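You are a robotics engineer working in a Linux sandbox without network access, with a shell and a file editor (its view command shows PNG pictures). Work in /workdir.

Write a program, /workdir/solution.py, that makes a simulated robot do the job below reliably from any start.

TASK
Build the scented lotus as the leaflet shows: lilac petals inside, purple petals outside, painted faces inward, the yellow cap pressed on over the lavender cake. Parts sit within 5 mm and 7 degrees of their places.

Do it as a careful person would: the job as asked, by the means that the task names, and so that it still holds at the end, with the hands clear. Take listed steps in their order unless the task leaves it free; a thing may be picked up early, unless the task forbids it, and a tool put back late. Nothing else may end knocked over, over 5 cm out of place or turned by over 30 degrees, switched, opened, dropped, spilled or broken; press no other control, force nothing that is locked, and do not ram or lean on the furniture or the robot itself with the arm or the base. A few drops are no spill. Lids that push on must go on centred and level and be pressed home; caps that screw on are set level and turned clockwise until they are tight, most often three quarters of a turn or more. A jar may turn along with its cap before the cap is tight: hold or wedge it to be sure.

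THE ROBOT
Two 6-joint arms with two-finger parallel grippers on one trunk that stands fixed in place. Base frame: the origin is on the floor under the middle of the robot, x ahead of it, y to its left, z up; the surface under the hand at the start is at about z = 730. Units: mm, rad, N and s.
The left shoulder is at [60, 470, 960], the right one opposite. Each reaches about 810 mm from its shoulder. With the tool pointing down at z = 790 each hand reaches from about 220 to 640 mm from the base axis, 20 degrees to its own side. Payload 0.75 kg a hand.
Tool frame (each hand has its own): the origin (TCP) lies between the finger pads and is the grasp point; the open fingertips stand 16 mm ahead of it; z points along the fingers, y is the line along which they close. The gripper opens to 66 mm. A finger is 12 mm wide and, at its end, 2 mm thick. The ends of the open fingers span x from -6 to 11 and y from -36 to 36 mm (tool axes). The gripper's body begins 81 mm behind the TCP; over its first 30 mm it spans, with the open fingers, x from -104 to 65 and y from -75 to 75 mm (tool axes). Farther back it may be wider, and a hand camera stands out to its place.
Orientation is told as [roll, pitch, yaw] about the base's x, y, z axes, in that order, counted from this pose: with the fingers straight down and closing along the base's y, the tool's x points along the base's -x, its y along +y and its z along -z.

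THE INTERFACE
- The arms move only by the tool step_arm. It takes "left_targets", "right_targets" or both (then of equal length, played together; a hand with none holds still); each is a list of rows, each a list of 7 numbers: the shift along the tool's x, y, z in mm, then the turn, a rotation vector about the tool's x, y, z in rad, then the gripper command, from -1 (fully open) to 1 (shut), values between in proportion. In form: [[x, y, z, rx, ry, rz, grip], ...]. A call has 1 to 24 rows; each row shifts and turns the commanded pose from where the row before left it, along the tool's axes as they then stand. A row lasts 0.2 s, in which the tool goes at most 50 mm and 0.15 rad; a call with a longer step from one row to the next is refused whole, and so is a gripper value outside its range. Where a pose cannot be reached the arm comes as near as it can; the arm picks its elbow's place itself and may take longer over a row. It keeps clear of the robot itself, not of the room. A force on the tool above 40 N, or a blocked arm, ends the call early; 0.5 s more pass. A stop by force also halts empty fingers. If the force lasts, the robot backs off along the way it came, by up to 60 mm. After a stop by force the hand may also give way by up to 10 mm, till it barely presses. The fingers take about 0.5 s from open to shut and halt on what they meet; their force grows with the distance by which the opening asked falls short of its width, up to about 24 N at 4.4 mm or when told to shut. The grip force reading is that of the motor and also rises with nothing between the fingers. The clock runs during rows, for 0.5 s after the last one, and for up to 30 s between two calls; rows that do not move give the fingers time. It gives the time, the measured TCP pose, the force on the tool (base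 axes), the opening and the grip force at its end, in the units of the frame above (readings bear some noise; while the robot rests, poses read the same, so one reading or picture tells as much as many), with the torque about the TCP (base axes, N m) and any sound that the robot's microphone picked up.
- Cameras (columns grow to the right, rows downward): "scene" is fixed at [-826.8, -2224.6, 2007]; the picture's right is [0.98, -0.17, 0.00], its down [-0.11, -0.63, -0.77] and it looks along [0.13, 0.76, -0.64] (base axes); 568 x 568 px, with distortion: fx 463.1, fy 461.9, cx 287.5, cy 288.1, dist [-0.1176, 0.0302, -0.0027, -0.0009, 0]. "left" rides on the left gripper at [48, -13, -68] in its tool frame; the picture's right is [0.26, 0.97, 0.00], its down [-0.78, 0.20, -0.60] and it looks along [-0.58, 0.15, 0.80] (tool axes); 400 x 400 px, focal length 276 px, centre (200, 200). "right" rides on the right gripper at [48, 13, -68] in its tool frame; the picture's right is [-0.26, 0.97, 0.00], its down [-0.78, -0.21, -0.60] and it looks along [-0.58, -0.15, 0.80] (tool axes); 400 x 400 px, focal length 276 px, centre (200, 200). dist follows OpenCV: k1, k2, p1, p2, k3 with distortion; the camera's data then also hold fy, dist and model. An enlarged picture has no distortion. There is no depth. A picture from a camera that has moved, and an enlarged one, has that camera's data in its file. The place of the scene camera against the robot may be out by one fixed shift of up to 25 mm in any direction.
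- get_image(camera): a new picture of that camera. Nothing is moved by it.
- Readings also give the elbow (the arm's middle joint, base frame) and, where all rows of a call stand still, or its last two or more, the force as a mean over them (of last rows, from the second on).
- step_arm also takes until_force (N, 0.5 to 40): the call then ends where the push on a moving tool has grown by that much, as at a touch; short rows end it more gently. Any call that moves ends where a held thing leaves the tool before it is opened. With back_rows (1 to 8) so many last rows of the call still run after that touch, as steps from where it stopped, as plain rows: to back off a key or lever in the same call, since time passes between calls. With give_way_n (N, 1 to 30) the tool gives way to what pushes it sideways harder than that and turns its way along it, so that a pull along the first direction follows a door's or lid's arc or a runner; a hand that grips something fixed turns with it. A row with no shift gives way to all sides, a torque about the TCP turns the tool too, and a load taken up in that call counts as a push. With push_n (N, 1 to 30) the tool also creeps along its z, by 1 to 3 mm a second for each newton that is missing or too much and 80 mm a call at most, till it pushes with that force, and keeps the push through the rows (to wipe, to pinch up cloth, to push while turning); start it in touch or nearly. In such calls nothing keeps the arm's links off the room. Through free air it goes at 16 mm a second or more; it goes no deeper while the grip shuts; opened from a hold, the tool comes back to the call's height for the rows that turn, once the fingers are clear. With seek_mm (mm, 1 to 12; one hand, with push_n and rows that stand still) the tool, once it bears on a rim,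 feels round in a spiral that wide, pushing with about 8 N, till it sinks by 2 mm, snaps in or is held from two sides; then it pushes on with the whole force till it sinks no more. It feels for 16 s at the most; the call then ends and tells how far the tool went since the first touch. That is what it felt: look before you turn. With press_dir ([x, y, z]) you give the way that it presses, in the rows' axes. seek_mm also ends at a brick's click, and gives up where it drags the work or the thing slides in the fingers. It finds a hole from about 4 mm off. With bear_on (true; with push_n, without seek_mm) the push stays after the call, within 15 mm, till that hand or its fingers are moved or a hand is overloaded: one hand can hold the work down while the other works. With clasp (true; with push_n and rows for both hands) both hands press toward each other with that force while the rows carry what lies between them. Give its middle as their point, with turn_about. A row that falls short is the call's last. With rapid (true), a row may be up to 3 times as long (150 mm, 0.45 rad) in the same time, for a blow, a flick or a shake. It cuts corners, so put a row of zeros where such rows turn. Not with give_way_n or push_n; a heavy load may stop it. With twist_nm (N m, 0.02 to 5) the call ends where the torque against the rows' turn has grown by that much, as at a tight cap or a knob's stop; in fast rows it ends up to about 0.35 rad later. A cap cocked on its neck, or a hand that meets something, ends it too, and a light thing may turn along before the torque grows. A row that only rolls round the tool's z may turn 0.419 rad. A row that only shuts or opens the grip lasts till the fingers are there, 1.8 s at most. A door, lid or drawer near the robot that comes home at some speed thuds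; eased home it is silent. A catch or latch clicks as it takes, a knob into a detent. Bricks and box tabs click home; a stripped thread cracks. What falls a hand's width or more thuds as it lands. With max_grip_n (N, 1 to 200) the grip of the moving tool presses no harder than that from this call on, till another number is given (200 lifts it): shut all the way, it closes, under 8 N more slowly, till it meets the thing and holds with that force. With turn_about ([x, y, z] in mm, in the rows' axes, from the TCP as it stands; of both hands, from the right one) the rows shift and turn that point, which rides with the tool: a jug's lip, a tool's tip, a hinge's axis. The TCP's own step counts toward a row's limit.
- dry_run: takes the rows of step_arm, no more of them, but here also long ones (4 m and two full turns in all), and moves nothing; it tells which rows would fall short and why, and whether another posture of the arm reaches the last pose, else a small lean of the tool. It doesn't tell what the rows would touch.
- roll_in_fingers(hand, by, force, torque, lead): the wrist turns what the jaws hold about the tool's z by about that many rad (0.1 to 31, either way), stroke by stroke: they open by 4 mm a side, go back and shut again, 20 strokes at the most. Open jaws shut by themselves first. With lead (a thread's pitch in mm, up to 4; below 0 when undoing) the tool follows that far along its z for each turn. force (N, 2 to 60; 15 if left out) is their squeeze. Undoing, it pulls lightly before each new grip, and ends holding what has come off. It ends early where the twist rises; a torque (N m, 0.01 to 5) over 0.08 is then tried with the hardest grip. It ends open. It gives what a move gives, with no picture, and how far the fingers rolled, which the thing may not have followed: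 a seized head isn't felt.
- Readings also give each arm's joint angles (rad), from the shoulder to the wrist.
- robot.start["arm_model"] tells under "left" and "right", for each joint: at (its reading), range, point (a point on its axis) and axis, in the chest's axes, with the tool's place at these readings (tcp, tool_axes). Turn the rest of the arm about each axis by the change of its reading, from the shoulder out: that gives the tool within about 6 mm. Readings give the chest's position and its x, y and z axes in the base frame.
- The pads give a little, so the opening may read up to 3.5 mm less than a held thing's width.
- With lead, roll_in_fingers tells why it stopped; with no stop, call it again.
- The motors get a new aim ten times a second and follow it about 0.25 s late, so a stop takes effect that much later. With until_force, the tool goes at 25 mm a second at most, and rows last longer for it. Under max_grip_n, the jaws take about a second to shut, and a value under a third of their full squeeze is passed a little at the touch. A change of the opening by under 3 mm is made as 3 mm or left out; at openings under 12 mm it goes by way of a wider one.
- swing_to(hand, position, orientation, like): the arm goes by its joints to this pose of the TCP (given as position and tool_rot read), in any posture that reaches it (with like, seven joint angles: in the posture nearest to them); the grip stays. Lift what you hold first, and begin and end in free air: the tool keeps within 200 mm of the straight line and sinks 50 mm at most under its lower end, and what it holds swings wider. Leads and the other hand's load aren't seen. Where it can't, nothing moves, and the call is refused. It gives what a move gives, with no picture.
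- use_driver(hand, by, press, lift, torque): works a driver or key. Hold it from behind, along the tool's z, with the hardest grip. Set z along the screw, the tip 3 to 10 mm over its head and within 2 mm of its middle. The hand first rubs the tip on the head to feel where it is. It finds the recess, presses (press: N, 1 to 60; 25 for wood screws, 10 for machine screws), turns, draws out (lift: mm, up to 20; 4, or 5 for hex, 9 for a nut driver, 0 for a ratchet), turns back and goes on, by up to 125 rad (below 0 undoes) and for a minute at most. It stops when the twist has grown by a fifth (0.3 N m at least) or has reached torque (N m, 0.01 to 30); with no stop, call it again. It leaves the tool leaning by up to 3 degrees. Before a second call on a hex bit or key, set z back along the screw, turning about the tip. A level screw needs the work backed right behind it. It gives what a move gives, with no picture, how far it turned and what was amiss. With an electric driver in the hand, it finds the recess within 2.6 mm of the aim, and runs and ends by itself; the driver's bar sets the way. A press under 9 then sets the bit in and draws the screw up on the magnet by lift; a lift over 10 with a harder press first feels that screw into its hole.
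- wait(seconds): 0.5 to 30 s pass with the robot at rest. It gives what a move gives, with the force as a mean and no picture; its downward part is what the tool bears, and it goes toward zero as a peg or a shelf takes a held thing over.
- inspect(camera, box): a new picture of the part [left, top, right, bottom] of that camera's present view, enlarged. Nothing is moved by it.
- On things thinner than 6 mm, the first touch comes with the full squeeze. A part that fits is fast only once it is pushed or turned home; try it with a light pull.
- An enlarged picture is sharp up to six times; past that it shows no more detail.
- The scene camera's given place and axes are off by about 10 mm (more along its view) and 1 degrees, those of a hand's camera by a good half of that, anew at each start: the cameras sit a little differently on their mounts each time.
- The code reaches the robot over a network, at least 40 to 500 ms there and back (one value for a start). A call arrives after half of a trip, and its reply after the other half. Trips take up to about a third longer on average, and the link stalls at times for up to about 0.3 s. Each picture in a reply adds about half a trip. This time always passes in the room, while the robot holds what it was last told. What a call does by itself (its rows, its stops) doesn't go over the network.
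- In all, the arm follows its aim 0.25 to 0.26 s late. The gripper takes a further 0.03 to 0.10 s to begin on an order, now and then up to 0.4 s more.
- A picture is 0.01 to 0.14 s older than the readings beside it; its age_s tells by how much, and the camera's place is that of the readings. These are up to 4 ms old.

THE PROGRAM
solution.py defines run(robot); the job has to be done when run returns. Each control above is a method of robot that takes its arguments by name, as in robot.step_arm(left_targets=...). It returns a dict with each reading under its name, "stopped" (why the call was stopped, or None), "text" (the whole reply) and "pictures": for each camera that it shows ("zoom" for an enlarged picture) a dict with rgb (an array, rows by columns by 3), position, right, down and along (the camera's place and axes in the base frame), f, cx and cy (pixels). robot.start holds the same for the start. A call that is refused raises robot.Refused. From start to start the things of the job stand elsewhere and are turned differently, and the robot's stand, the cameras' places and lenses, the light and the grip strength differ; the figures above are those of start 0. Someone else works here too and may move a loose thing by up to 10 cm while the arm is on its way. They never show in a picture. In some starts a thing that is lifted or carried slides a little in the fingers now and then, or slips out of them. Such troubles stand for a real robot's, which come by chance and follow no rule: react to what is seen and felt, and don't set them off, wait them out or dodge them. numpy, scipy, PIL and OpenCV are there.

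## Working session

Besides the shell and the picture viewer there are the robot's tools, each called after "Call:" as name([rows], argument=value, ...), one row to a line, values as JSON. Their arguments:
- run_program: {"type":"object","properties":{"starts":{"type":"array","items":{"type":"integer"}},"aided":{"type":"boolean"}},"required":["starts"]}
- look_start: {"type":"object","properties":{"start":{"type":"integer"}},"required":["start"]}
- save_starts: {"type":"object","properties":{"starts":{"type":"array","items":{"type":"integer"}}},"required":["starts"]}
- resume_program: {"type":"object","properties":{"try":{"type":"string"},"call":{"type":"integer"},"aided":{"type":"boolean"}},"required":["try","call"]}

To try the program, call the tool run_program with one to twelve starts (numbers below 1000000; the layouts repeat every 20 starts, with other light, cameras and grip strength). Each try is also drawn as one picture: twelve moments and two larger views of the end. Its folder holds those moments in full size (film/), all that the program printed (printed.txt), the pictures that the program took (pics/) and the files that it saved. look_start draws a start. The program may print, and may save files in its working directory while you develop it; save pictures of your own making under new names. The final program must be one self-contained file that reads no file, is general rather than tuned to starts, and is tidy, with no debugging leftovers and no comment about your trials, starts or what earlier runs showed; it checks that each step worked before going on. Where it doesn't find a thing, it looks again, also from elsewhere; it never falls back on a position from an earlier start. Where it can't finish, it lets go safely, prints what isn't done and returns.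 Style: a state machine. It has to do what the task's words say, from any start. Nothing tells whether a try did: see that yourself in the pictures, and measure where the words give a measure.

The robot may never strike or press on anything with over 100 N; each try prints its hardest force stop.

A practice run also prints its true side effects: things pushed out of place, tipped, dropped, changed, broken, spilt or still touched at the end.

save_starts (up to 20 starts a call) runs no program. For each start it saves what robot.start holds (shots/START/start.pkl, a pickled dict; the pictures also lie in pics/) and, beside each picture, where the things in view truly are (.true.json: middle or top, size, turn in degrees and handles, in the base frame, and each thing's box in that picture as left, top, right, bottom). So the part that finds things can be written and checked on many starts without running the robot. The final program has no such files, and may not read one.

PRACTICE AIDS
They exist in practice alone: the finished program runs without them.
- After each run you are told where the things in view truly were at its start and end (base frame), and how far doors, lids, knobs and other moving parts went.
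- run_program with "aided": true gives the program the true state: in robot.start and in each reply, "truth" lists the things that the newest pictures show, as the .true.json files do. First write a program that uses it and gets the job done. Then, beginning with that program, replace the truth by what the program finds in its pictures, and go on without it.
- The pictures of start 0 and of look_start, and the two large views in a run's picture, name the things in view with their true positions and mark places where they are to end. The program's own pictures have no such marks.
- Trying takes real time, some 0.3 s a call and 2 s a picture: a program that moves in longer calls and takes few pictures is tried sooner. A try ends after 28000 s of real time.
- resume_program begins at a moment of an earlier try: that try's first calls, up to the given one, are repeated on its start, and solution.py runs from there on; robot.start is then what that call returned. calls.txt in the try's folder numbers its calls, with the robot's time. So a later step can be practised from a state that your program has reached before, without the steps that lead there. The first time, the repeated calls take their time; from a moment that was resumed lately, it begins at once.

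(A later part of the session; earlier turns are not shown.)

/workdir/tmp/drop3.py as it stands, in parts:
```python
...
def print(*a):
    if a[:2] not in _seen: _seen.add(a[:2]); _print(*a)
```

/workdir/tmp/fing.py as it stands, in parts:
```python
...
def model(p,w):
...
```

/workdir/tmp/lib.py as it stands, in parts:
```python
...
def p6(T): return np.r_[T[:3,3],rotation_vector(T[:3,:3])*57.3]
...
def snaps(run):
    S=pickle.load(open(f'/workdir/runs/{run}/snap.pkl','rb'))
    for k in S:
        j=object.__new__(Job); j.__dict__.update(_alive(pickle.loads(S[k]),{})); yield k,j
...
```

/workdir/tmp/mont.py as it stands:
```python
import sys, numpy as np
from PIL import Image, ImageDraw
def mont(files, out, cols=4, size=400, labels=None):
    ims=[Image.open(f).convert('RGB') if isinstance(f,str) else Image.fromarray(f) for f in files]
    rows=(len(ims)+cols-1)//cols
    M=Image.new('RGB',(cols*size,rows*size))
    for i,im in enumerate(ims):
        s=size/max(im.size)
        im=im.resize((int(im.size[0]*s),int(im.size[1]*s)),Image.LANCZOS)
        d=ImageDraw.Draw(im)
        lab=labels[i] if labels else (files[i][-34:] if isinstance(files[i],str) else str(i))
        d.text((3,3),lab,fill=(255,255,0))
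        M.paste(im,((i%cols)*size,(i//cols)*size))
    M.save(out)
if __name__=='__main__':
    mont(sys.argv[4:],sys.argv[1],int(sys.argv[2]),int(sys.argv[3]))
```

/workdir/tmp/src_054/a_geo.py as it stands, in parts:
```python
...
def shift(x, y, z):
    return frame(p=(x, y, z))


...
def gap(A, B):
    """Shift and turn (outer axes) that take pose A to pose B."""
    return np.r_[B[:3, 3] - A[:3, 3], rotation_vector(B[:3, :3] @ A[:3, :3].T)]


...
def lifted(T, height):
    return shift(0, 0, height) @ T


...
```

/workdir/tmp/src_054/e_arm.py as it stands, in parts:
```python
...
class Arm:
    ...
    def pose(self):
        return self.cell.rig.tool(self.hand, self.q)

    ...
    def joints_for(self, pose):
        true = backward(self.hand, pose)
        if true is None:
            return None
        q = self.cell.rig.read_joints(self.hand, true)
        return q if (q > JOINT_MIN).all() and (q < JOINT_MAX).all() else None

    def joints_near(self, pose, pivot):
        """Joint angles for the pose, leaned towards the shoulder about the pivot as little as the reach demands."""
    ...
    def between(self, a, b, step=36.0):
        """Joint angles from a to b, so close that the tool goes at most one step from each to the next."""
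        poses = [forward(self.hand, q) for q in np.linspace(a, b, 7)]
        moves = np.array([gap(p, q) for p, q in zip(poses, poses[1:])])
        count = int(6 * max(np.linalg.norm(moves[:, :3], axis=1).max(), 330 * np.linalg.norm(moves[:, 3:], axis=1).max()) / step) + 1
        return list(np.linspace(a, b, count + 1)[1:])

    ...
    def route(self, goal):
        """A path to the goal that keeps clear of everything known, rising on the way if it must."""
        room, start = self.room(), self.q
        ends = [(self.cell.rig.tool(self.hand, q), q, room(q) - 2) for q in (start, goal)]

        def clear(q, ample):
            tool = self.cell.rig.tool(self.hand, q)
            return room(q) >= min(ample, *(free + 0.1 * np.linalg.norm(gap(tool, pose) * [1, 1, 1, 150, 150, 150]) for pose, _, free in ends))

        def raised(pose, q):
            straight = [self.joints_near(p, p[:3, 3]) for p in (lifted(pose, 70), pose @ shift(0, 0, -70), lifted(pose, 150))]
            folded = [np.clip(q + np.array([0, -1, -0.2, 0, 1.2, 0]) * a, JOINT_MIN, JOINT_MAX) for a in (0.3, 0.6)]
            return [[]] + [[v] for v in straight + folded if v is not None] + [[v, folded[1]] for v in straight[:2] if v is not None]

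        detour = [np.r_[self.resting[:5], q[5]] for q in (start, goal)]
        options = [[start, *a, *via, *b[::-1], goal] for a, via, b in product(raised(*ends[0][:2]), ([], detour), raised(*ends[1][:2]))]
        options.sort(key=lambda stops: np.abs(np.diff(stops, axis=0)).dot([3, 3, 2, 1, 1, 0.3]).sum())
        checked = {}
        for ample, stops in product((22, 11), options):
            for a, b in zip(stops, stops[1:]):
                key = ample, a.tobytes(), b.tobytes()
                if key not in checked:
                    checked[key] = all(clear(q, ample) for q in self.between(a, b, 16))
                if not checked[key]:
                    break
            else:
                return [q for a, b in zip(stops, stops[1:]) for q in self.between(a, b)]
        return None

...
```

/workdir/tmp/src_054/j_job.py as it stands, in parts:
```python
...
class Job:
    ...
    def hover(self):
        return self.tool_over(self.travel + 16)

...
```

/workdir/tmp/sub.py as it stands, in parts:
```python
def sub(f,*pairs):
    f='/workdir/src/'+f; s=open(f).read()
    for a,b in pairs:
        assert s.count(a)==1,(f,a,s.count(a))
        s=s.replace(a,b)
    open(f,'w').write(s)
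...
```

```bash
cd /workdir && sed -n 305,425p src/j_job.py
```

```text
    # ----- turning the base

    def turn_base(self):
        cell = self.cell
        handles = [k for k in range(1, 10, 2) if not cell.is_taken(PETAL_SEATS[k], cell.riders())]
        strokes = base_strokes(cell, handles, self.home[:3, 3], self.turn_left, self.axle)
        if not strokes:
            return self.plan
        stroke, arm = strokes[0], self.engage(strokes[0].arm, SOCKET_OPENING)
        log("stroke", arm.hand, stroke.grip[:3, 2], stroke.grip[:3, 0], stroke.cost)
        arm.go(arm.joints_for(cell.base @ stroke.grip @ shift(0, 0, -40)))
        planned = cell.base
        seen = sight_base(cell, [arm.look()])
        arm.slide(seen @ stroke.grip, 8)
        arm.settle(seen @ stroke.grip, PAD, (1.5, 2.5, 2.5))
        cell.base_lost = True
        arm.shut(200)
        width = arm.opening
        if abs(width - 2 * BASE.HALF_SOCKET[1]) > 3:
            raise Setback("the socket is not between the fingers")
        grip, correction = inverse(seen) @ arm.pose, seen @ inverse(planned)
        for leg in stroke.legs:
            way = (leg[-1] @ grip)[:3, 3] - (leg[-2] @ grip)[:3, 3]
            drag = BASE_DRAG * unit(way) * min(1, np.linalg.norm(way)) * (leg is stroke.legs[0] or leg is stroke.legs[-1])
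            path = [arm.joints_near(correction @ pose @ grip, apply(pose @ grip, PAD)) for pose in leg]
            if any(q is None for q in path):
                break
            arm.follow(path, force=drag - BASE_PRESS * Z, point=PAD)
            cell.base = level_pose(arm.pose @ inverse(grip), cell.rig.level)
            log("leg", arm.opening, gap(correction @ leg[-1] @ grip, arm.pose) * [1, 1, 1, 57, 57, 57], cell.reading[arm.hand + "_wrist_force"], cell.reading[arm.hand + "_torque"])
            if abs(arm.opening - width) > 1.8:
                self.axle = min(self.axle + 10, 75)
                break
        arm.relax()
        arm.set_opening(SOCKET_OPENING)
        arm.slide(arm.pose @ shift(0, 0, -40), pivot=PAD)
        sight_base(cell, [arm.look()], loose=10)
        log("base now", gap(self.home, cell.base) * [1, 1, 1, 57.3, 57.3, 57.3])
        return self.choose

    # ----- taking a part

    def take_poses(self):
        """The tool's pose just clear of the part and its pose on the part."""
        arm, part, pose = self.arm, self.part, self.cell.pose(self.part)
        if not self.grasp.by_faces:
            tool = squared(part.model, pose) @ self.grasp.take @ self.grasp.grip
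            tool = arm.nearest(tool, apply(tool, PAD))
            return tool @ shift(0, 0, -45), tool
        foot, tool = apply(pose, 10 * Z), pose @ self.grasp.grip
        if part.holder is not None:
            tool = about(foot, 0.6 * swing(pose[:3, 2], Z)) @ tool
        tool, over_tip = arm.nearest(tool, foot), apply(pose, (part.model.length + 20) * Z)
        return arm.nearest(shift(*over_tip - apply(tool, PAD)) @ tool, over_tip), tool

    def approach(self):
        part, cell = self.part, self.cell
        arm = self.engage(self.grasp.arm, self.grasp.opening)
        above = self.take_poses()[0]
        arm.go(arm.joints_for(arm.taking_in(above, cell.pose(part)[:3, 3]) if self.grasp.by_faces else above))
        if part.seat is not None:
            views = [arm.look()]
            fit, error = sight_seated(cell, views, part, sight_base(cell, views))
            if fit.match < 0.5:
                self.lose(part, cell.pose(part)[:3, 3])
                raise Setback(f"the {part.model.name} is not in its socket")
            return self.take
        if part.holder is not None:
            fit, seat = sight_stand(cell, [arm.look()], part)
            cell.holders[part.holder] = level_pose(fit.pose, cell.rig.level) if fit.match > 0.55 else cell.holders[part.holder]
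        else:
            fit, seat = sight_loose(cell, [arm.look(), arm.zoom(apply(part.place, part.model.points), 20)], part), np.eye(4)
        log("loose", fit.match, fit.count, gap(part.place, fit.pose @ seat) * [1, 1, 1, 57, 57, 57], apply(fit.pose @ seat, part.model.middle))
        if fit.match < 0.55:
            self.lose(part, part.place[:3, 3])
            raise Setback(f"the {part.model.name} is not where it was")
        part.place = fit.pose @ seat
        return self.take

    def take(self):
        arm, part, grasp = self.arm, self.part, self.grasp
        above, tool = self.take_poses()
        if np.linalg.norm(apply(above, PAD) - apply(arm.pose, PAD)) > 3:
            arm.slide(above, 8, PAD)
        if self.is_round or grasp.by_faces:
            arm.slide(tool, 10, PAD)
            arm.settle(tool, PAD, (2, 2, 2) if grasp.by_faces else (1.5, 1.5, 1.0))
        else:
            arm.slide(lifted(tool, 6), 10, PAD)
            arm.settle(lifted(tool, 6), PAD, (1.5, 1.5, 1.5))
            arm.follow(arm.between(arm.q, arm.joints_near(tool, apply(tool, PAD)), 2), force=-2 * Z, point=PAD)
            log("down", gap(tool, arm.pose) * [1, 1, 1, 57, 57, 57], self.cell.reading[arm.hand + "_wrist_force"])
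        arm.shut(self.handling.squeeze)
        log("grip", arm.opening, self.cell.reading[arm.hand + "_grasp_force"])
        if not self.holding(slack=5):
            raise Setback(f"the {part.model.name} is not between the fingers")
        pose = self.cell.pose(part)
        self.held = inverse(grasp.grip) if grasp.by_faces else inverse(arm.pose) @ pose @ grasp.take
        self.held[1, 3] = self.blind_looks = 0
        way_out = pose[:3, 2] if grasp.by_faces and part.holder is None else Z
        self.origin = pose, arm.pose, (part.place, part.holder, part.seat)
        arm.load, part.place, part.holder, part.seat = apply(self.held, part.model.points), None, None, None
        arm.slide(shift(*32 * way_out) @ arm.pose, 5, apply(self.held, 10 * Z))
        return self.carry

    def holding(self, slack=np.inf):
        """Whether something is between the fingers; a part that has slid may be held where it is narrower."""
        return max(self.grasp.width - slack, 1.2) < self.grasp.arm.opening < self.grasp.width + 4

    # ----- putting it in

    def tool_over(self, height):
        """The tool pose at which the held part stands so high over its goal."""
        goal, aside = self.goal, self.aside * np.clip((height - self.travel + 8) / 5, 0, 1)
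        target = lifted(goal.target, height) if goal.base is None else goal.target @ shift(*aside, height)
        if self.is_round:
            planned = target @ self.grasp.put @ self.grasp.grip @ self.held
            target = frame(rotation(swing(planned[:3, 2], target[:3, 2])) @ planned[:3, :3], target[:3, 3])
        return target @ inverse(self.held)

    def hover(self):
```

```bash
cd /workdir && cat src/h_plan.py && cat src/f_cell.py
```

```text
# ---------------------------------------------------------------- planning

LEAST_ROOM = 3.0


@dataclass(frozen=True)
class Handling:
    """How a kind of part is gripped and fitted. Heights count from the part's underside."""
    hold: float        # height of the finger pads on the part
    width: float       # its width there
    opening: float     # opening of the fingers on the way to it
    squeeze: float     # grip force
    travel: float      # how far it goes in after it meets its mouth
    push: float        # force that seats it
    let_go: float      # how far the fingers open to let it go


HANDLING = {
    CUP: Handling(18.5, 42.0, 60, 15, 10.6, 4, 7),
    CAKE: Handling(26.0, 30.0, 48, 4, 20.0, 0, 13),
    CAP: Handling(13.0, 47.0, 66, 20, 6.0, 28, 11),
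    LILAC: Handling(LILAC.length - 75, 4.0, 34, 200, 20.0, 8, 11),
    PURPLE: Handling(PURPLE.length - 75, 4.0, 34, 200, 20.0, 8, 11),
}
SEATS = {CUP: shift(0, 0, 24), CAKE: shift(0, 0, 30), CAP: shift(0, 0, 44)}


PETAL_SEATS = [socket @ shift(0, 0, -HANDLING[LILAC].travel) for socket in BASE.sockets]
WIDE_OPEN = 66.0


def proper_seats(model):
    return [SEATS[model]] if model in SEATS else PETAL_SEATS[model is PURPLE::2]


@dataclass
class Grasp:
    """A way for an arm to hold a part, with the turns that leave the part looking the same when taken and when put."""
    arm: Arm
    grip: np.ndarray   # the tool's pose on the part
    width: float
    opening: float
    by_faces: bool = False
    take: np.ndarray = None
    put: np.ndarray = None
    cost: float = 0.0


@dataclass
class Goal:
    """Where a part is to go: a seat on the base or in a holder (both stand at `base`), or else a place on the open board."""
    seat: np.ndarray
    base: np.ndarray = None
    holder: int = None

    @property
    def target(self):
        return self.seat if self.base is None else self.base @ self.seat

    @property
    def on_base(self):
        return self.base is not None and self.holder is None

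    def assign(self, part):
        """Notes that the part is here."""
        part.place, part.holder, part.seat = (None, None, self.seat) if self.on_base else (self.target, self.holder, None)


def grip_pose(height, yaw, lean):
    """The tool pointing down at a point on a part's axis, leaned about the line along which the fingers close."""
    return shift(0, 0, height) @ turn(Z, yaw) @ DOWN @ turn(Y, lean) @ shift(*-PAD)


def upright(pose):
    """The pose with its z axis set plumb, about a point 10 mm up the axis."""
    return about(apply(pose, 10 * Z), swing(pose[:3, 2], Z)) @ pose


def awkwardness(q):
    return 0.2 * abs(q[3]) + 0.05 * abs(q[5]) + 2 * max(0, 0.8 - q[2]) + 2 * max(0, 0.7 - q[4]) + \
        3 * np.maximum(0, 0.15 - np.minimum(q - JOINT_MIN, JOINT_MAX - q)).sum()


def posture_cost(room, postures, ample=25.0, margin=0.0):
    """How awkward and how tight these joint angles are; infinite if any of them cannot be had."""
    if any(q is None or np.minimum(q - JOINT_MIN, JOINT_MAX - q).min() < margin for q in postures):
        return np.inf
    free = min(room(q) for q in postures)
    return np.inf if free < LEAST_ROOM else max(map(awkwardness, postures)) + 4 * max(0, 1 - free / ample) ** 2


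def symmetries(model):
    """The turns after which a part looks the same."""
    spins = [turn(Z, rad(a)) for a in range(0, 360, 10 if model in SEATS else 360)]
    return spins + [about(model.middle, np.pi * Y) @ spin for spin in spins if model is CAKE]


def best_turn(arm, room, turns, pose, grip, ample):
    """The cheapest of a part's turns at which the arm can come down on it, with reach to spare for a tilt: (cost, turn)."""
    options = [(np.inf, None)]
    for spin in turns:
        tool = pose @ spin @ grip
        low = arm.joints_for(tool) if tool[2, 2] < -0.5 and abs(tool[2, 1]) < 0.6 else None
        if low is not None:
            postures = [low, arm.joints_for(lifted(tool, 32)), arm.joints_for(tool @ shift(0, 0, -45))]
            cost = posture_cost(room, postures, ample, 0.04)
            cost += sum(arm.joints_for(tool @ about(PAD, tilt * Y)) is None for tilt in (-0.09, -0.06, -0.03, 0.03, 0.06, 0.09))
            options.append((cost + 1.5 * np.arccos(min(-tool[2, 2], 1)) ** 2 + 6 * tool[2, 1] ** 2, spin))
    return min(options, key=lambda option: option[0])


def edge_grip(model, height, yaw, lean):
    """A grip on the edges of a lying petal, with the fingers' lowest corners level with its underside."""
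    clearance = 3 * np.sin(abs(lean)) + 5 * abs(np.cos(lean)) - model.HALF_THICK
    return turn(Z, yaw) @ shift(np.sign(lean) * clearance, 0, 0) @ grip_pose(height, 0, lean)


def side_grips(model, seating):
    """Grips across a part, grouped by its width there. Some can seat it; others serve to lay it down in a better way."""
    if model not in SEATS:
        heights = [model.waist] if seating else [model.waist, 12, 0.32 * model.length, 0.75 * model.length]
        leans = (50, 56, 62, 68) if seating else (56, 70, 90, 110, 124, -56, -70, -90, -110, -124)
        return {2 * model.half_width(z): [edge_grip(model, z, yaw, rad(lean)) for yaw in (0, np.pi) for lean in leans] for z in heights}
    leans = (10, 20, 28, 36, 44, 52) if seating else (20, 36, 44, 52, 70, 90, 110, 120, 128, 136, 144)
    height = HANDLING[model].hold if seating else model.length / 2
    return {HANDLING[model].width: [grip_pose(height, 0, lean) for lean in rad(np.r_[0, leans, np.negative(leans)])]}


def in_nest(cell, pose):
    """Whether a pose lies in the middle of the base, where the sockets leave the fingers little room."""
    return np.linalg.norm((pose - cell.base)[:2, 3]) < 25


def surroundings(cell, part, pose):
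    """What the fingers may come close to at a part in this pose, and how much room they should have otherwise."""
    return ([part, "disc", *(other for other in cell.built() if other.model in SEATS)], 8) if in_nest(cell, pose) else ([part], 25)


def side_takes(cell, part, source, seating):
    """Ways to take a part across its width, best first."""
    model, takes, turns = part.model, [], symmetries(part.model)
    source = lifted(source, max(0, cell.rig.level - apply(source, model.points)[:, 2].min() + (0 if model in SEATS else model.HALF_THICK)))
    close, ample = surroundings(cell, part, source)
    for arm, (width, grips) in product(cell.arms.values(), side_grips(model, seating).items()):
        wide, narrow = (width + 9, width + 4.5) if in_nest(cell, source) else (min(width + 19, WIDE_OPEN), width + 8)
        for opening in (wide, narrow):
            room = arm.room(close, opening, alone=True)
            for grip in grips:
                cost, spin = best_turn(arm, room, turns, source, grip, ample)
                if cost < np.inf:
                    cost += 1.5 * (opening < wide) + abs(apply(grip, PAD)[2] - model.middle[2]) / 40
                    takes.append(Grasp(arm, grip, width, opening, take=spin, cost=cost))
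    return sorted(takes, key=lambda g: g.cost)


def best_put(cell, part, takes, goal):
    """The best of these grasps for putting the part at the goal, or None."""
    best, (close, ample) = None, surroundings(cell, part, goal.target)
    turns = [spin for spin in symmetries(part.model) if spin[2, 2] > 0]
    for take in takes:
        if best and take.cost > best.cost:
            break
        cost, spin = best_turn(take.arm, take.arm.room(close, take.width + 4, alone=True), turns, goal.target, take.grip, ample)
        if take.cost + cost < (best.cost if best else np.inf):
            best = replace(take, put=spin, cost=take.cost + cost)
    return best


def free_spots(cell, part):
    """Places on the board, between the holders, with the most room round them."""
    hull = cv2.convexHull(np.float32([pose[:2, 3] for pose in [cell.base, *cell.holders]]))
    spots = floor_grid(cell.base[:3, 3], (200, 400), 20.0).reshape(-1, 3)
    spots = spots[[cv2.pointPolygonTest(hull, tuple(spot[:2]), True) > -10 for spot in spots]]
    rooms = np.linalg.norm(spots[:, None, :2] - cell.obstacles([part])[:, :2], axis=2).min(1)
    return spots[peaks(spots, rooms, 45, 70, 6)]


def resting_poses(cell, part):
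    """Poses in which a part can be left on the open board: upright first, then lying."""
    model, spots = part.model, free_spots(cell, part)
    height, rolls = (model.radius, [0]) if model in SEATS else (model.HALF_THICK, [0, np.pi])
    laid = [shift(*spot + height * Z) @ lying(model, rad(a), roll) for spot in spots for a in range(0, 360, 45) for roll in rolls]
    points = cell.obstacles([part])
    laid = [pose for pose in laid if np.linalg.norm(apply(pose, model.points)[:, None] - points, axis=2).min() > 20]
    return [shift(*spot) for spot in spots if model in SEATS] + laid


def plan_across(cell, part, source, goals, stops=2):
    """A grasp across the part that takes it to one of the goals, else to the first of a few stops on the way there: (grasp, goal)."""
    takes, middle, detours = side_takes(cell, part, source, True), part.model.middle, []
    plans = [(best_put(cell, part, takes, goal), goal) for goal in goals]
    direct = min((plan for plan in plans if plan[0]), key=lambda plan: plan[0].cost, default=None)
    if direct or not stops or not goals:
        return direct
    takes = side_takes(cell, part, source, False) or takes
    for rest in resting_poses(cell, part) if takes else ():
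        unchanged = np.linalg.norm(apply(rest, middle) - apply(source, middle)) < 25 and rest[:3, 2] @ source[:3, 2] > 0.95
        grasp = None if unchanged else best_put(cell, part, takes, Goal(rest))
        if grasp and plan_across(cell, part, rest, goals, 0):
            return grasp, Goal(rest)
        detours += [(grasp, Goal(rest))] * (grasp is not None and stops > 1)
    detours.sort(key=lambda plan: plan[0].cost)
    return next((plan for plan in detours[:6] if plan_across(cell, part, plan[1].target, goals, stops - 1)), None)


def plan_by_faces(cell, part, goals):
    """The best way to draw a standing petal out by its faces and slide it into one of the goals: (grasp, goal)."""
    handling, plans = HANDLING[part.model], []
    source = cell.pose(part) if part.holder is None else upright(part.place)
    for arm in cell.arms.values():
        at_source, at_target = (arm.room([part], opening, alone=True) for opening in (handling.opening, 12))
        for yaw, lean in product(rad(np.array([90, -90])), rad(np.array([0, -6, -12, 5]))):
            grip = grip_pose(handling.hold, yaw, lean)
            q = arm.joints_near(source @ grip, apply(source, 10 * Z))
            tilt = np.inf if q is None else np.linalg.norm(gap(source @ grip, cell.rig.tool(arm.hand, q))[3:])
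            for goal in goals if tilt < rad(8) else ():
                cost = posture_cost(at_source, [q]) + 10 * tilt + 3 * abs(lean + 0.1)
                cost += posture_cost(at_target, [arm.joints_for(goal.target @ shift(0, 0, z) @ grip) for z in (0, 30, 85)])
                if cost < np.inf:
                    plans.append((Grasp(arm, grip, handling.width, handling.opening, True, cost=cost), goal))
    return min(plans, key=lambda plan: plan[0].cost, default=None)


def plan_by_tip(cell, part):
    """The best way to take a seated petal by its faces near the tip, from above or from the side, or None."""
    handling, grasps = HANDLING[part.model], []
    for arm in cell.arms.values():
        room = arm.room([part], handling.opening, alone=True)
        for yaw, lean, depth in product(rad(np.array([90, -90])), rad(np.arange(-110, 111, 5)), (35, 25, 50)):
            grip = grip_pose(part.model.length - depth, yaw, lean)
            tools = [cell.pose(part) @ grip @ shift(x, 0, -z) for x, z in ((-8, 0), (8, 0), (0, -8), (0, 30), (0, 60))]
            cost = posture_cost(room, [arm.joints_for(tool) for tool in tools], margin=0.04) + abs(lean) + abs(depth - 35) / 20
            grasps += [Grasp(arm, grip, handling.width, handling.opening, True, cost=cost)] * int(cost < np.inf)
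    return min(grasps, key=lambda grasp: grasp.cost, default=None)


def parking_goals(cell, part):
    """The empty outer sockets, either way round."""
    others = [other for other in cell.riders() if other is not part]
    return [Goal(seat @ turn(Z, way), cell.base) for seat in proper_seats(PURPLE) if not cell.is_taken(seat, others) for way in (0, np.pi)]


def holder_goals(cell, part):
    """The empty holders, either way round, in which an arm can stand a petal that it holds by the edges."""
    empty = set(range(len(cell.holders))) - {other.holder for other in cell.parts}
    goals = [Goal(Holder.SEAT @ turn(Z, way), cell.holders[index], index) for index in empty for way in (0, np.pi)]
    grasps = [Grasp(arm, grip, width, width) for arm in cell.arms.values() for width, grips in side_grips(part.model, True).items() for grip in grips]
    return [goal for goal in goals if best_put(cell, part, grasps, goal)]


@dataclass
class Stroke:
    """A move of the base by an arm that holds one of the empty outer sockets: its legs are lists of base poses."""
    arm: Arm
    grip: np.ndarray
    legs: list
    cost: float


SOCKET_OPENING = 46.0
BASE_DRAG = 7.0
BASE_PRESS = 7.0   # pressed down, the sliding base shakes its petals less


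def base_legs(start, socket, centre, angle, axle):
    """Turns the base like a trailer, which asks little twist of the fingers: pull, swing about the axle, push back."""
    first = direction(heading(start[:, 0]) + rad(36) * socket)
    last = rotation(Z * angle) @ first
    ways = np.array([first, last])
    wanted = centre - axle * last - (start[:3, 3] - axle * first)
    pull, push = np.clip(np.linalg.solve(ways @ ways.T + 0.01 * np.eye(2), ways @ wanted), -75, 75)
    pulled = shift(*pull * first) @ start
    swung = [about(pulled[:3, 3] - axle * first, Z * a) @ pulled for a in np.linspace(0, angle, 13)[1:]]

    def straight(pose, way):
        return [shift(*share * way) @ pose for share in np.linspace(0, 1, 7)[1:]]
    return [straight(start, pull * first), swung[:6], swung[6:], straight(swung[-1], push * last)]


def base_strokes(cell, sockets, centre, angle, axle):
    """Ways to turn the base by the angle, or by a part of it, and leave its middle at the centre; best first."""
    strokes = []
    for share in (1, 0.6, 0.35):
        for arm, socket in product(cell.arms.values(), sockets):
            sweeping = arm.room([*cell.riders(), "disc", *range(10)], SOCKET_OPENING, alone=True)
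            gripping = arm.room([socket], SOCKET_OPENING, alone=True)
            legs = base_legs(cell.base, socket, centre, np.clip(angle, -rad(85), rad(85)) * share, axle)
            miss = np.linalg.norm(legs[-1][-1][:3, 3] - centre)
            for yaw, lean in product((0, np.pi), rad(np.array([-30, -20, -10, 0, 10, 20]))):
                grip = BASE.sockets[socket] @ shift(0, 0, -11) @ turn(Y, lean) @ grip_pose(0, yaw, 0)
                cost = posture_cost(gripping, [arm.joints_for(cell.base @ grip @ shift(0, 0, -z)) for z in (0, 25, 50)], margin=0.06)
                if cost < np.inf:
                    tools = [pose @ grip for leg in legs for pose in leg[1::2]]
                    cost += posture_cost(sweeping, [arm.joints_for(tool) for tool in [*tools, tools[-1] @ shift(0, 0, -45)]], margin=0.06)
                if cost < np.inf:
                    strokes.append(Stroke(arm, grip, legs, cost + abs(lean) + miss / 10))
        if strokes:
            break
    return sorted(strokes, key=lambda s: s.cost)
# -------------------------------------------------------- the robot's world

TABLE = 730.0
ORDER = [CUP, CAKE, CAP] + [LILAC] * 5 + [PURPLE] * 5
PETAL_COUNT = 10


class Part:
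    """A part of the kit. Once found it has a place (a standing petal also a holder) or, on the base, a seat.

    It is fitted when it has been seen to sit home in a seat that is meant for it."""

    def __init__(self, model):
        self.model, self.fitted = model, False
        self.place = self.holder = self.seat = None


class Cell:
    """The link to the robot, the calibration and what is known of the things."""

    def __init__(self, robot):
        self.robot, self.reading = robot, robot.start
        self.rig = Rig(TABLE + 9)
        self.base, self.base_lost = None, False
        self.parts = [Part(model) for model in ORDER]
        self.holders = []
        self.leaflet, self.wall = np.zeros((0, 3)), 620.0
        self.unseen = 165.0
        self.arms = {hand: Arm(self, hand) for hand in HANDS}

    def call(self, control, **arguments):
        try:
            self.reading = getattr(self.robot, control)(**arguments)
        except self.robot.Refused as refusal:
            raise Setback(f"{control} was refused: {refusal}")
        return self.reading

    def lay_out(self, middle):
        """Places the leaflet behind, and the wall beside, the middle of the work."""
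        self.leaflet = middle + np.array([[160 + 0.36 * z, y, z] for y in range(-300, 301, 20) for z in range(0, 261, 20)])
        self.wall = middle[1] + 590

    def pose(self, part):
        return part.place if part.seat is None else self.base @ part.seat

    def standing(self, ignore=()):
        """The model and pose of each part that is found and not in a hand."""
        return [(part.model, self.pose(part)) for part in self.parts if part not in ignore and self.pose(part) is not None]

    def built(self):
        return [part for part in self.parts if part.fitted]

    def riders(self):
        return [part for part in self.parts if part.seat is not None]

    def loose(self, model):
        return [part for part in self.parts if part.model is model and not part.fitted and self.pose(part) is not None]

    def missing(self):
        return [part for part in self.parts if self.pose(part) is None]

    def is_taken(self, seat, parts):
        return any(np.linalg.norm((part.seat - seat)[:3, 3]) < 25 for part in parts if isinstance(part.model, Petal))

    def add_petal(self, model, pose):
        """Notes a petal seen standing in a holder, unless it is known already or none of its kind is missing."""
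        distances = [np.linalg.norm((pose - holder)[:2, 3]) for holder in self.holders]
        index = int(np.argmin(distances)) if min(distances, default=99) < 30 else len(self.holders)
        part = next((part for part in self.missing() if part.model is model), None)
        if part is not None and index < PETAL_COUNT and index not in [other.holder for other in self.parts]:
            part.place, part.holder = pose, index
            self.holders[index:index + 1] = [level_pose(pose, self.rig.level)]

    def obstacles(self, ignore=()):
        """Points on everything known. Parts, sockets (by number) and the 'disc' can be left out."""
        groups = [self.leaflet] + [apply(pose, model.points) for model, pose in self.standing(ignore)]
        groups += [apply(pose, HOLDER.points) for pose in self.holders]
        if self.base is not None:
            pieces = [("disc", BASE.disc_points), *enumerate(BASE.socket_points)]
            groups += [apply(self.base, points) for name, points in pieces if name not in ignore]
        return np.vstack(groups)

    def screen(self, ignore=(), extra=()):
        """A function that tells which points the parts (and extra bodies) hide from an eye."""
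        bodies = [(model, inverse(pose)) for model, pose in [*self.standing(ignore), *extra]]

        def hidden(points, eye):
            covered = np.zeros(len(points), bool)
            for model, back in bodies:
                covered |= model.covers(apply(back, points), apply(back, eye))
            return covered
        return hidden


def calibrate_mount(arm, picture):
    """Finds the camera's true place on the hand from the fingers in its picture."""
    view, fingers = View(picture, MOUNT[arm.hand]), Fingers(arm.opening)
    edges = fingers.edges(None)
    _, _, normals, side = image_normals(view, edges)
    outward = 3 * normals * side[:, None]
    shifts = np.mgrid[-18:19, -12:13, -18:19:2].reshape(3, -1).T
    pixels = view.project(edges[None, ::2, :3] + shifts[:, None])
    shade = cv2.GaussianBlur(np.log(view.channels[..., 0] + 15), (0, 0), 1.0)
    score = np.clip(sample(shade, pixels + outward[::2]) - sample(shade, pixels - outward[::2]), -0.3, 0.5).mean(1)
    fit = Fit([view], fingers, shift(*shifts[score.argmax()]), [6] * 3 + [0.008] * 3, [1, 0.7, 0.5, 0.3, 0.2])
    if fit.match < 0.6:
        return False
    mount = inverse(fit.pose) @ MOUNT[arm.hand]
    carry = np.block([[np.eye(3), skew(mount[:3, 3])], [np.zeros((3, 3)), np.eye(3)]])
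    covariance = np.linalg.inv(fit.info + 1e-6 * np.eye(6)) + np.diag([0.15] * 3 + [0.002] * 3) ** 2
    arm.cell.rig.add_mount(arm.hand, mount, carry.T @ np.linalg.inv(covariance) @ carry)
    return True


def greenness(view):
    r, g, b = np.moveaxis(cv2.GaussianBlur(view.rgb, (0, 0), 1.2), 2, 0) + 4
    return np.clip((g / np.maximum(r, b) - 1.08) / 0.12, 0, 1)


def spot_base(views, level):
    """The middle of a green disc of the base's size, and how well it shows."""
    grid = np.mgrid[100:900:5, -500:500:5].transpose(1, 2, 0)
    points = np.dstack([grid, np.full(grid.shape[:2], level + BASE.FLOOR)])
    votes = sum(view.shows(points) * (2 * sample(greenness(view), view.project(points)) - 1) for view in views)
    radius = 5 * np.hypot(*np.mgrid[-25:26, -25:26])
    kernel = np.where(radius < BASE.RADIUS, 1.0, -0.5 * (radius < 125)) / (radius < BASE.RADIUS).sum()
    score = cv2.filter2D(np.clip(votes, -1, 1), -1, kernel, borderType=cv2.BORDER_CONSTANT)
    score -= cv2.filter2D(np.clip(votes, -1, 0), -1, np.minimum(kernel, 0), borderType=cv2.BORDER_CONSTANT) * 0.7
    best = np.unravel_index(score.argmax(), score.shape)
    return np.r_[grid[best], level], score[best]


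def base_outline(pose):
    return apply(pose, np.vstack([circle(BASE.RADIUS, z, (0, 0), (0, 0), count=12)[:, :3] for z in (0, 45)]))


def about_eye(view, pose, slide, swing):
    """Covariance of a thing's seeming pose when the camera's own place and aim are unsure."""
    carry = np.block([[np.eye(3), -skew(pose[:3, 3] - view.eye)], [np.zeros((3, 3)), np.eye(3)]])
    return carry @ np.diag([slide ** 2] * 3 + [swing ** 2] * 3) @ carry.T


def search_base(view, level, hidden=None):
    """The base's pose in one picture, with nothing known beforehand."""
    centre, score = spot_base([view], level)
    if score < 0.35:
        return None
    spread = about_eye(view, shift(*centre), 15, 0.05) + np.diag([0, 0, 0, 0, 0, 0.01])
    fits = [Fit([view], BASE, shift(*centre) @ turn(Z, rad(a)), spread, [7, 5, 4, 3, 2, 1.5, 1], hidden) for a in range(0, 72, 12)]
    return max(fits, key=lambda fit: fit.match)


def calibrate_on_base(arm, view):
    """Finds the base in the view, measures it on an enlarged picture and hands that to the calibration."""
    rig, fit = arm.cell.rig, None
    if any(sighting[0] == arm.hand for sighting in rig.sightings):
        fit = Fit([view], BASE, rig.base(), about_eye(view, rig.base(), 10, 0.04), [6, 5, 4, 3, 2, 1.5, 1])
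    if fit is None or fit.match < 0.55:
        fit = search_base(view, rig.level)
    if fit is None or fit.match < 0.5:
        return False
    pose = same_way(fit.pose, rig.base()) if rig.places else fit.pose
    close = arm.zoom(base_outline(pose))
    fit = Fit([close], BASE, pose, about_eye(close, pose, 10, 0.04), [1.5, 1, 0.7, 0.5, 0.35])
    log("calib", arm.hand, fit.match, fit.pose[:3, 3])
    if fit.match < 0.5:
        return False
    if not rig.places:
        rig.new_place(fit.pose)
    covariance = np.linalg.inv(fit.info + 1e-6 * np.eye(6)) + np.diag([0.2] * 3 + [0.0015] * 3) ** 2
    rig.add_sighting(arm.hand, arm.q, inverse(close.pose) @ fit.pose, covariance)
    return True
```

```bash
cd /workdir && ls runs | tail -20 && cat src/x_dbg.py && cat tmp/sub.py
```

```text
051_start120
051_start121
051_start122
051_start123
051_start125
051_start132
052_start123
053_start123
054_start214
054_start215
054_start216
054_start217
054_start218
054_start219
054_start220
054_start221
054_start222
054_start223
054_start224
054_start225
import pickle as _pk, time as _tm
class Recorder:
    def __init__(s,r): s.r=r; s.start=r.start; s.Refused=r.Refused; s.log=[('start',{},s.strip(r.start))]
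    def strip(s,x):
        x=dict(x)
        if 'pictures' in x: x['pictures']={k:{a:b for a,b in v.items() if a!='rgb'} for k,v in x['pictures'].items()}
        return x
    def __getattr__(s,n):
        def f(**k):
            try: x=getattr(s.r,n)(**k)
            except s.Refused as e: s.log.append((n,k,{'refused':str(e)})); raise
            s.log.append((n,k,s.strip(x))); return x
        return f
np.set_printoptions(precision=1,suppress=True,linewidth=200)
LINES=[]; SNAP={}; G={}
def _f(x):
    if isinstance(x,(float,np.floating)): return f'{x:.2f}'
    if isinstance(x,tuple): return '('+' '.join(map(_f,x))+')'
    return str(x)
def log(*a):
    rec,job=G['rec'],G['job']; n=len(rec.log)-1
    if a[0]=='STATE':
        keep={k:v for k,v in job.__dict__.items() if k not in('shots','calibrate')}; r=job.cell.robot; rd=job.cell.reading; job.cell.robot=None; job.cell.reading=rec.strip(rd)
        SNAP[n,a[1]]=_pk.dumps(_plain(keep)); job.cell.robot=r; job.cell.reading=rd
        a=('==',a[1],job.part.model.name if job.part else '',f"t={job.cell.reading['time']:.0f}")
    LINES.append(f'{n} '+' '.join(map(_f,a)))
_MODELS={m.name:m for m in (CUP,CAKE,CAP,LILAC,PURPLE)}; _MODELS.update(Base=BASE,Holder=HOLDER)
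def _plain(x,memo=None):
    memo={} if memo is None else memo
    if isinstance(x,(Petal,Round)): return ('@model',x.name)
    if x is BASE or x is HOLDER: return ('@model',type(x).__name__)
    if isinstance(x,Counter): return x
    if isinstance(x,dict): return {_plain(k,memo):_plain(v,memo) for k,v in x.items()}
    if isinstance(x,(list,tuple)): return type(x)(_plain(v,memo) for v in x)
    if type(x).__name__ in ('Cell','Arm','Rig','Part','Grasp','Stroke','Goal'):
        if id(x) in memo: return ('@ref',memo[id(x)])
        k=memo[id(x)]=len(memo); return ('@obj',type(x).__name__,k,_plain(x.__dict__,memo))
    return x
def _alive(x,memo):
    if isinstance(x,tuple) and x and isinstance(x[0],str):
        if x[0]=='@model': return _MODELS[x[1]]
        if x[0]=='@ref': return memo[x[1]]
        if x[0]=='@obj':
            o=memo[x[2]]=object.__new__(globals()[x[1]]); o.__dict__.update(_alive(x[3],memo)); return o
    if isinstance(x,Counter): return x
    if isinstance(x,dict): return {_alive(k,memo):_alive(v,memo) for k,v in x.items()}
    if isinstance(x,(list,tuple)): return type(x)(_alive(v,memo) for v in x)
    return x
PULL=False; RESUME=None
MOVES=[]
_follow=Arm.follow
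def _logged(a,path,*x,**k):
    q0,c0,s0=a.q,a.command,a.strain; _follow(a,path,*x,**k)
    MOVES.append(dict(n=len(G['rec'].log)-1,hand=a.hand,q0=q0,c0=c0,s0=s0,path=np.array(path),c1=a.command,q1=a.q,s1=a.strain,state=list(SNAP)[-1][1],trim=a.trim.copy(),load=a.load is not None))
Arm.follow=_logged
def run(robot):
    rec=Recorder(robot); job=Job(rec); G.update(rec=rec,job=job)
    try:
        if RESUME:
            import base64,zlib
            job.__dict__.update(_alive(_pk.loads(zlib.decompress(base64.b64decode(RESUME[1]))),{})); job.cell.robot=rec; job.shots=[]
            job.calibrate=getattr(job,RESUME[0])
        job.run()
    except Exception:
        import traceback; traceback.print_exc(); LINES.append(traceback.format_exc())
    finally:
        _pk.dump(rec.log,open('log.pkl','wb')); _pk.dump(MOVES,open('moves.pkl','wb')); _pk.dump(SNAP,open('snap.pkl','wb')); open('trace.txt','w').write('\n'.join(LINES)+'\n')
        print('last:',LINES[-1][-200:],'built',len(job.cell.built()))
def sub(f,*pairs):
    f='/workdir/src/'+f; s=open(f).read()
    for a,b in pairs:
        assert s.count(a)==1,(f,a,s.count(a))
        s=s.replace(a,b)
    open(f,'w').write(s)
def cut(f,start,end,new):
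    f='/workdir/src/'+f; s=open(f).read(); assert s.count(start)==1,(start,s.count(start)); a=s.index(start); b=s.index(end,a+1) if end else len(s)
    open(f,'w').write(s[:a]+new+s[b:])
```

```bash
cd /workdir && cat > tmp/t1.py <<'E'
exec(open('/workdir/tmp/lib.py').read())
for run in ('054_start221','054_start220'):
    print(run)
    prev=None
    for k,j in snaps(run):
        if k[1]=='put_away':
            pk,pj=prev
            arm=pj.grasp.arm; pj.arm=arm; pj.aside=np.zeros(2)
            if pj.goal.on_base: pj.goal.base=pj.cell.base
            q=arm.joints_for(pj.hover())
            room=arm.room()
            print(pk,k,pj.part.model.name,arm.hand,'q',q,'room start',room(arm.q),'goal',None if q is None else room(q),'route',None if q is None else arm.route(q) is not None, p6(arm.pose), arm.pose[:3,2])
        prev=k,j
E
python3 tmp/t1.py
```

```text
054_start221
(85, 'align') (87, 'put_away') scent cup left q [ 0.86  0.92  0.91 -0.1   1.17 -2.17] room start 9.806646409222205 goal 11.367232574256253 route True [458.09  33.54 813.82 177.91   4.02  15.63] [ 0.17 -0.02 -0.98]
(141, 'carry') (141, 'put_away') scent cup left q [ 0.86  0.95  0.86 -0.1   1.23 -2.18] room start 6.699256330272041 goal 11.370595466620475 route False [362.55 346.06 805.14 159.06 -75.    14.86] [ 0.13 -0.13 -0.98]
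(166, 'carry') (166, 'put_away') scent cup left q [ 0.87  0.94  0.87 -0.1   1.22 -2.18] room start 4.28434285783155 goal 11.369825273632888 route False [359.57 345.69 803.78 159.01 -74.58  14.19] [ 0.12 -0.13 -0.98]
(191, 'carry') (191, 'put_away') scent cup left q [ 0.86  0.94  0.87 -0.11  1.22 -2.18] room start 4.84078205514969 goal 11.369416377116295 route False [360.42 342.83 805.08 164.69 -61.8   15.27] [ 0.14 -0.12 -0.98]
(215, 'carry') (215, 'put_away') scent cup left q [ 0.87  0.94  0.86 -0.11  1.22 -2.17] room start 2.581122335101644 goal 11.373779805457696 route False [360.55 341.42 805.05 165.14 -60.87  15.88] [ 0.15 -0.12 -0.98]
(239, 'carry') (239, 'put_away') scent cup left q [ 0.86  0.94  0.87 -0.1   1.22 -2.18] room start 3.3395902977134337 goal 11.372621032318264 route False [359.27 341.82 804.52 165.41 -60.6   15.5 ] [ 0.14 -0.11 -0.98]
(263, 'carry') (263, 'put_away') scent cup left q [ 0.86  0.95  0.86 -0.1   1.23 -2.18] room start 1.8298120376176055 goal 11.365155036560635 route False [361.39 341.14 804.31 165.25 -60.81  15.17] [ 0.14 -0.11 -0.98]
(288, 'carry') (288, 'put_away') scent cup left q [ 0.87  0.93  0.88 -0.11  1.21 -2.17] room start 2.9489965319917797 goal 11.361687626918927 route False [359.89 343.42 803.4  159.68 -72.43  14.56] [ 0.12 -0.13 -0.98]
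054_start220
(175, 'carry') (175, 'put_away') yellow cap right q [ 1.07  0.98  0.88 -0.65  1.02 -1.83] room start 0.22676785528240018 goal 8.529298935816428 route False [ 304.27 -250.04  796.9  -125.49  -88.76  -42.31] [ 0.21  0.56 -0.8 ]
(200, 'carry') (200, 'put_away') yellow cap right q [ 1.07  0.99  0.88 -0.64  1.03 -1.83] room start -1.46839229035817 goal 8.559205563395604 route False [ 305.08 -248.09  795.84 -125.42  -89.2   -41.48] [ 0.2   0.56 -0.8 ]
(224, 'carry') (224, 'put_away') yellow cap right q [ 1.07  0.98  0.88 -0.65  1.03 -1.82] room start 0.14024029076061328 goal 8.497814039116326 route False [ 309.06 -246.01  795.87 -125.81  -88.26  -42.42] [ 0.21  0.56 -0.8 ]
```

```bash
cd /workdir && cat > tmp/t1.py <<'E'
exec(open('/workdir/tmp/lib.py').read())
for run,n in (('054_start221',141),('054_start221',166),('054_start221',215),('054_start220',175),('054_start220',200)):
    for k,pj in snaps(run):
        if k==(n,'carry'):
            arm=pj.grasp.arm; room=arm.room(); pose=arm.pose
            print(run,n, 'opening',arm.opening)
            for name,f in (('lift',lambda d:lifted(pose,d)),('back',lambda d:pose@shift(0,0,-d))):
                out=[]
                for d in range(-30,200,15):
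                    p=f(d); q=arm.joints_near(p,p[:3,3]); out.append(np.nan if q is None else room(q))
                print(name,np.array(out).round(0))
            print([ (p.model.name[:3],p.place[:3,3].round()) for p in pj.cell.parts if p.place is not None and np.linalg.norm((p.place-pose)[:2,3])<150])
E
python3 tmp/t1.py
```

```text
054_start221 141 opening 40.1
lift [ 5.  4.  7.  4.  3.  2.  3.  7. 12. 18. 27. 37. 50. 60. 60. 60.]
back [ 1.  2.  7.  5.  5.  8. 10. 16. 23. 31. 40. 50. 60. 60. 60. 60.]
[('lav', array([348., 221., 740.])), ('lil', array([365., 296., 744.])), ('lil', array([304., 261., 742.])), ('lil', array([424., 334., 743.])), ('lil', array([487., 373., 744.]))]
054_start221 166 opening 40.0
lift [ 3.  2.  4.  2.  0.  0.  1.  4. 10. 16. 25. 36. 49. 60. 60. 60.]
back [-1.  1.  4.  3.  4.  7.  9. 15. 22. 30. 39. 49. 60. 60. 60. 60.]
[('lav', array([348., 221., 740.])), ('lil', array([365., 296., 744.])), ('lil', array([304., 261., 742.])), ('lil', array([424., 334., 743.])), ('lil', array([487., 373., 744.]))]
054_start221 215 opening 41.0
lift [ 2.  1.  3.  2.  1.  2.  2.  4.  9. 15. 23. 35. 48. 60. 60. 60.]
back [ 0.  0.  3.  3.  2.  4.  7. 12. 20. 28. 37. 47. 58. 60. 60. 60.]
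[('lav', array([348., 221., 740.])), ('lil', array([365., 296., 744.])), ('lil', array([304., 261., 742.])), ('lil', array([424., 334., 743.])), ('lil', array([487., 373., 744.]))]
054_start220 175 opening 46.2
lift [-2. -1.  0.  0.  1.  2.  1.  1.  2.  6. 11. 18. 26. 38. 51. 60.]
back [ 0. -2.  0.  2.  9. 17. 25. 33. 42. 53. 60. 60. 60. 60. 60. 60.]
[('pur', array([ 364., -232.,  743.])), ('pur', array([ 424., -268.,  744.])), ('pur', array([ 306., -199.,  743.]))]
054_start220 200 opening 46.1
lift [-1. -1. -1.  1.  2.  2.  2.  2.  3.  5. 10. 17. 25. 36. 50. 60.]
back [-0. -1. -1.  0.  6. 14. 23. 31. 40. 50. 60. 60. 60. 60. 60. 60.]
[('pur', array([ 364., -232.,  743.])), ('pur', array([ 424., -268.,  744.])), ('pur', array([ 306., -199.,  743.]))]
```

```bash
cd /workdir && python3 - <<'E'
exec(open('tmp/sub.py').read())
sub('e_arm.py',
('''        """A path to the goal that keeps clear of everything known, rising on the way if it must."""
''','''        """A path to the goal that keeps clear of everything known, rising on the way if it must.

        The room asked for grows with the distance from a tight end; failing that, it grows later and the arm goes slowly."""
'''),
('''        def clear(q, ample):
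            tool = self.cell.rig.tool(self.hand, q)
            return room(q) >= min(ample, *(free + 0.1 * np.linalg.norm(gap(tool, pose) * [1, 1, 1, 150, 150, 150]) for pose, _, free in ends))
''','''        def clear(q, ample, grace):
            tool = self.cell.rig.tool(self.hand, q)
            asked = [free + 0.1 * (np.linalg.norm(gap(tool, pose) * [1, 1, 1, 150, 150, 150]) - grace) for pose, _, free in ends]
            return room(q) >= min(ample, *asked)
'''),
('''        for ample, stops in product((22, 11), options):
            for a, b in zip(stops, stops[1:]):
                key = ample, a.tobytes(), b.tobytes()
                if key not in checked:
                    checked[key] = all(clear(q, ample) for q in self.between(a, b, 16))
                if not checked[key]:
                    break
            else:
                return [q for a, b in zip(stops, stops[1:]) for q in self.between(a, b)]
''','''        for (ample, grace, step), stops in product(((22, 0, 36), (11, 0, 36), (11, 45, 16), (11, 90, 16)), options):
            for a, b in zip(stops, stops[1:]):
                key = ample, grace, a.tobytes(), b.tobytes()
                if key not in checked:
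                    checked[key] = all(clear(q, ample, grace) for q in self.between(a, b, 16))
                if not checked[key]:
                    break
            else:
                return [q for a, b in zip(stops, stops[1:]) for q in self.between(a, b, step)]
'''),
('''(lifted(pose, 70), pose @ shift(0, 0, -70), lifted(pose, 150))]''','''(lifted(pose, 70), pose @ shift(0, 0, -70), lifted(pose, 150), pose @ shift(0, 0, -130))]'''))
E
cat > tmp/t1.py <<'E'
exec(open('/workdir/tmp/lib.py').read())
import time
for run,n in (('054_start221',141),('054_start221',166),('054_start221',215),('054_start221',263),('054_start220',175),('054_start220',200)):
    for k,pj in snaps(run):
        if k==(n,'carry'):
            arm=pj.grasp.arm; pj.arm=arm; pj.aside=np.zeros(2); room=arm.room(); t=time.time()
            path=arm.route(arm.joints_for(pj.hover()))
            print(run,n,round(time.time()-t,1),None if path is None else np.array([room(q) for q in [arm.q]+path]).round(0).astype(int))
E
python3 tmp/t1.py
```

```text
054_start221 141 0.3 [ 7  5  4  6  9 14 17 23 30 38 47 58 60 60 60 60 60 60 60 60 60 60 60 60 60 60 60 60 60 60 60 60 60 60 60 60 60 60 60 60 60 60 60 60 60 60 60 60 60 60 60 60 60 60 60 60 60 60 60 60 60 60 60 60 60 60
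 60 60 60 60 60 60 60 60 60 60 60 60 60 60 60 60 60 60 60 60 60 60 60 60 60 60 60 60 60 60 60 60 60 60 60 60 60 60 60 58 55 53 50 48 45 43 40 37 33 30 26 23 19 16 13 11  9  9 10 11]
054_start221 166 0.4 [ 4  3  2  4  7 13 16 23 29 36 46 57 60 60 60 60 60 60 60 60 60 60 60 60 60 60 60 60 60 60 60 60 60 60 60 60 60 60 60 60 60 60 60 60 60 60 60 60 60 60 60 60 60 60 60 60 60 60 60 60 60 60 60 60 60 60
 60 60 60 60 60 60 60 60 60 60 60 60 60 60 60 60 60 60 60 60 60 60 60 60 60 60 60 60 60 60 60 60 60 60 60 60 60 60 60 58 55 52 49 47 45 43 40 37 33 30 26 23 19 16 13 10  9  9  9 11]
054_start221 215 0.6 [ 3  2  1  3  2  6 14 22 32 43 41 39 38 36 35 33 32 31 30 30 29 29 29 29 29 29 29 29 29 30 30 31 31 32 33 34 35 36 37 38 40 42 43 45 47 49 51 53 55 57 59 60 60 60 60 60 60 60 60 60 60 60 60 60 60 60
 60 60 60 60 60 60 60 60 60 60 60 60 60 60 60 60 60 60 60 60 60 60 60 60 60 60 60 60 60 60 60 60 60 60 60 60 60 60 60 60 60 60 60 60 60 60 60 60 60 60 60 60 60 60 60 60 60 60 60 60 53 40 27 16 11]
054_start221 263 0.7 [ 2  1  0  2  3  6 13 22 31 42 40 38 37 35 34 33 32 31 30 30 29 29 29 29 29 29 29 29 30 30 30 31 32 32 33 34 35 36 37 39 40 42 44 46 48 49 51 53 56 58 60 60 60 60 60 60 60 60 60 60 60 60 60 60 60 60
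 60 60 60 60 60 60 60 60 60 60 60 60 60 60 60 60 60 60 60 60 60 60 60 60 60 60 60 60 60 60 60 60 60 60 60 60 60 60 60 60 60 60 60 60 60 60 60 60 60 60 60 60 60 60 60 60 60 60 60 60 53 40 27 17 11]
054_start220 175 0.6 [ 0  0 -1  2  6 13 23 34 45 58 60 60 60 60 60 60 60 60 60 60 60 60 60 60 60 60 60 60 60 60 60 60 60 60 60 60 60 60 60 60 60 60 60 60 60 60 60 60 60 60 60 60 60 60 60 60 60 60 60 60 60 60 60 60 60 60
 60 60 60 60 60 60 60 60 60 60 60 60 60 60 60 60 60 60 60 60 60 60 60 60 60 60 60 60 60 60 60 60 60 60 60 60 60 60 60 60 60 60 60 60 60 60 60 60 60 60 60 60 60 60 60 60 60 60 60 60 60 60 60 60 60 60
 60 60 60 60 60 60 60 60 60 60 60 60 60 54 41 29 16  9]
054_start220 200 0.7 [-1  1  0  1  4 11 20 31 43 55 60 60 60 60 60 60 60 60 60 60 60 60 60 60 60 60 60 60 60 60 60 60 60 60 60 60 60 60 60 60 60 60 60 60 60 60 60 60 60 60 60 60 60 60 60 60 60 60 60 60 60 60 60 60 60 60
 60 60 60 60 60 60 60 60 60 60 60 60 60 60 60 60 60 60 60 60 60 60 60 60 60 60 60 60 60 60 60 60 60 60 60 60 60 60 60 60 60 60 60 60 60 60 60 60 60 60 60 60 60 60 60 60 60 60 60 60 60 60 60 60 60 60
 60 60 60 60 60 60 60 60 60 60 60 60 60 54 41 29 16  9]
```

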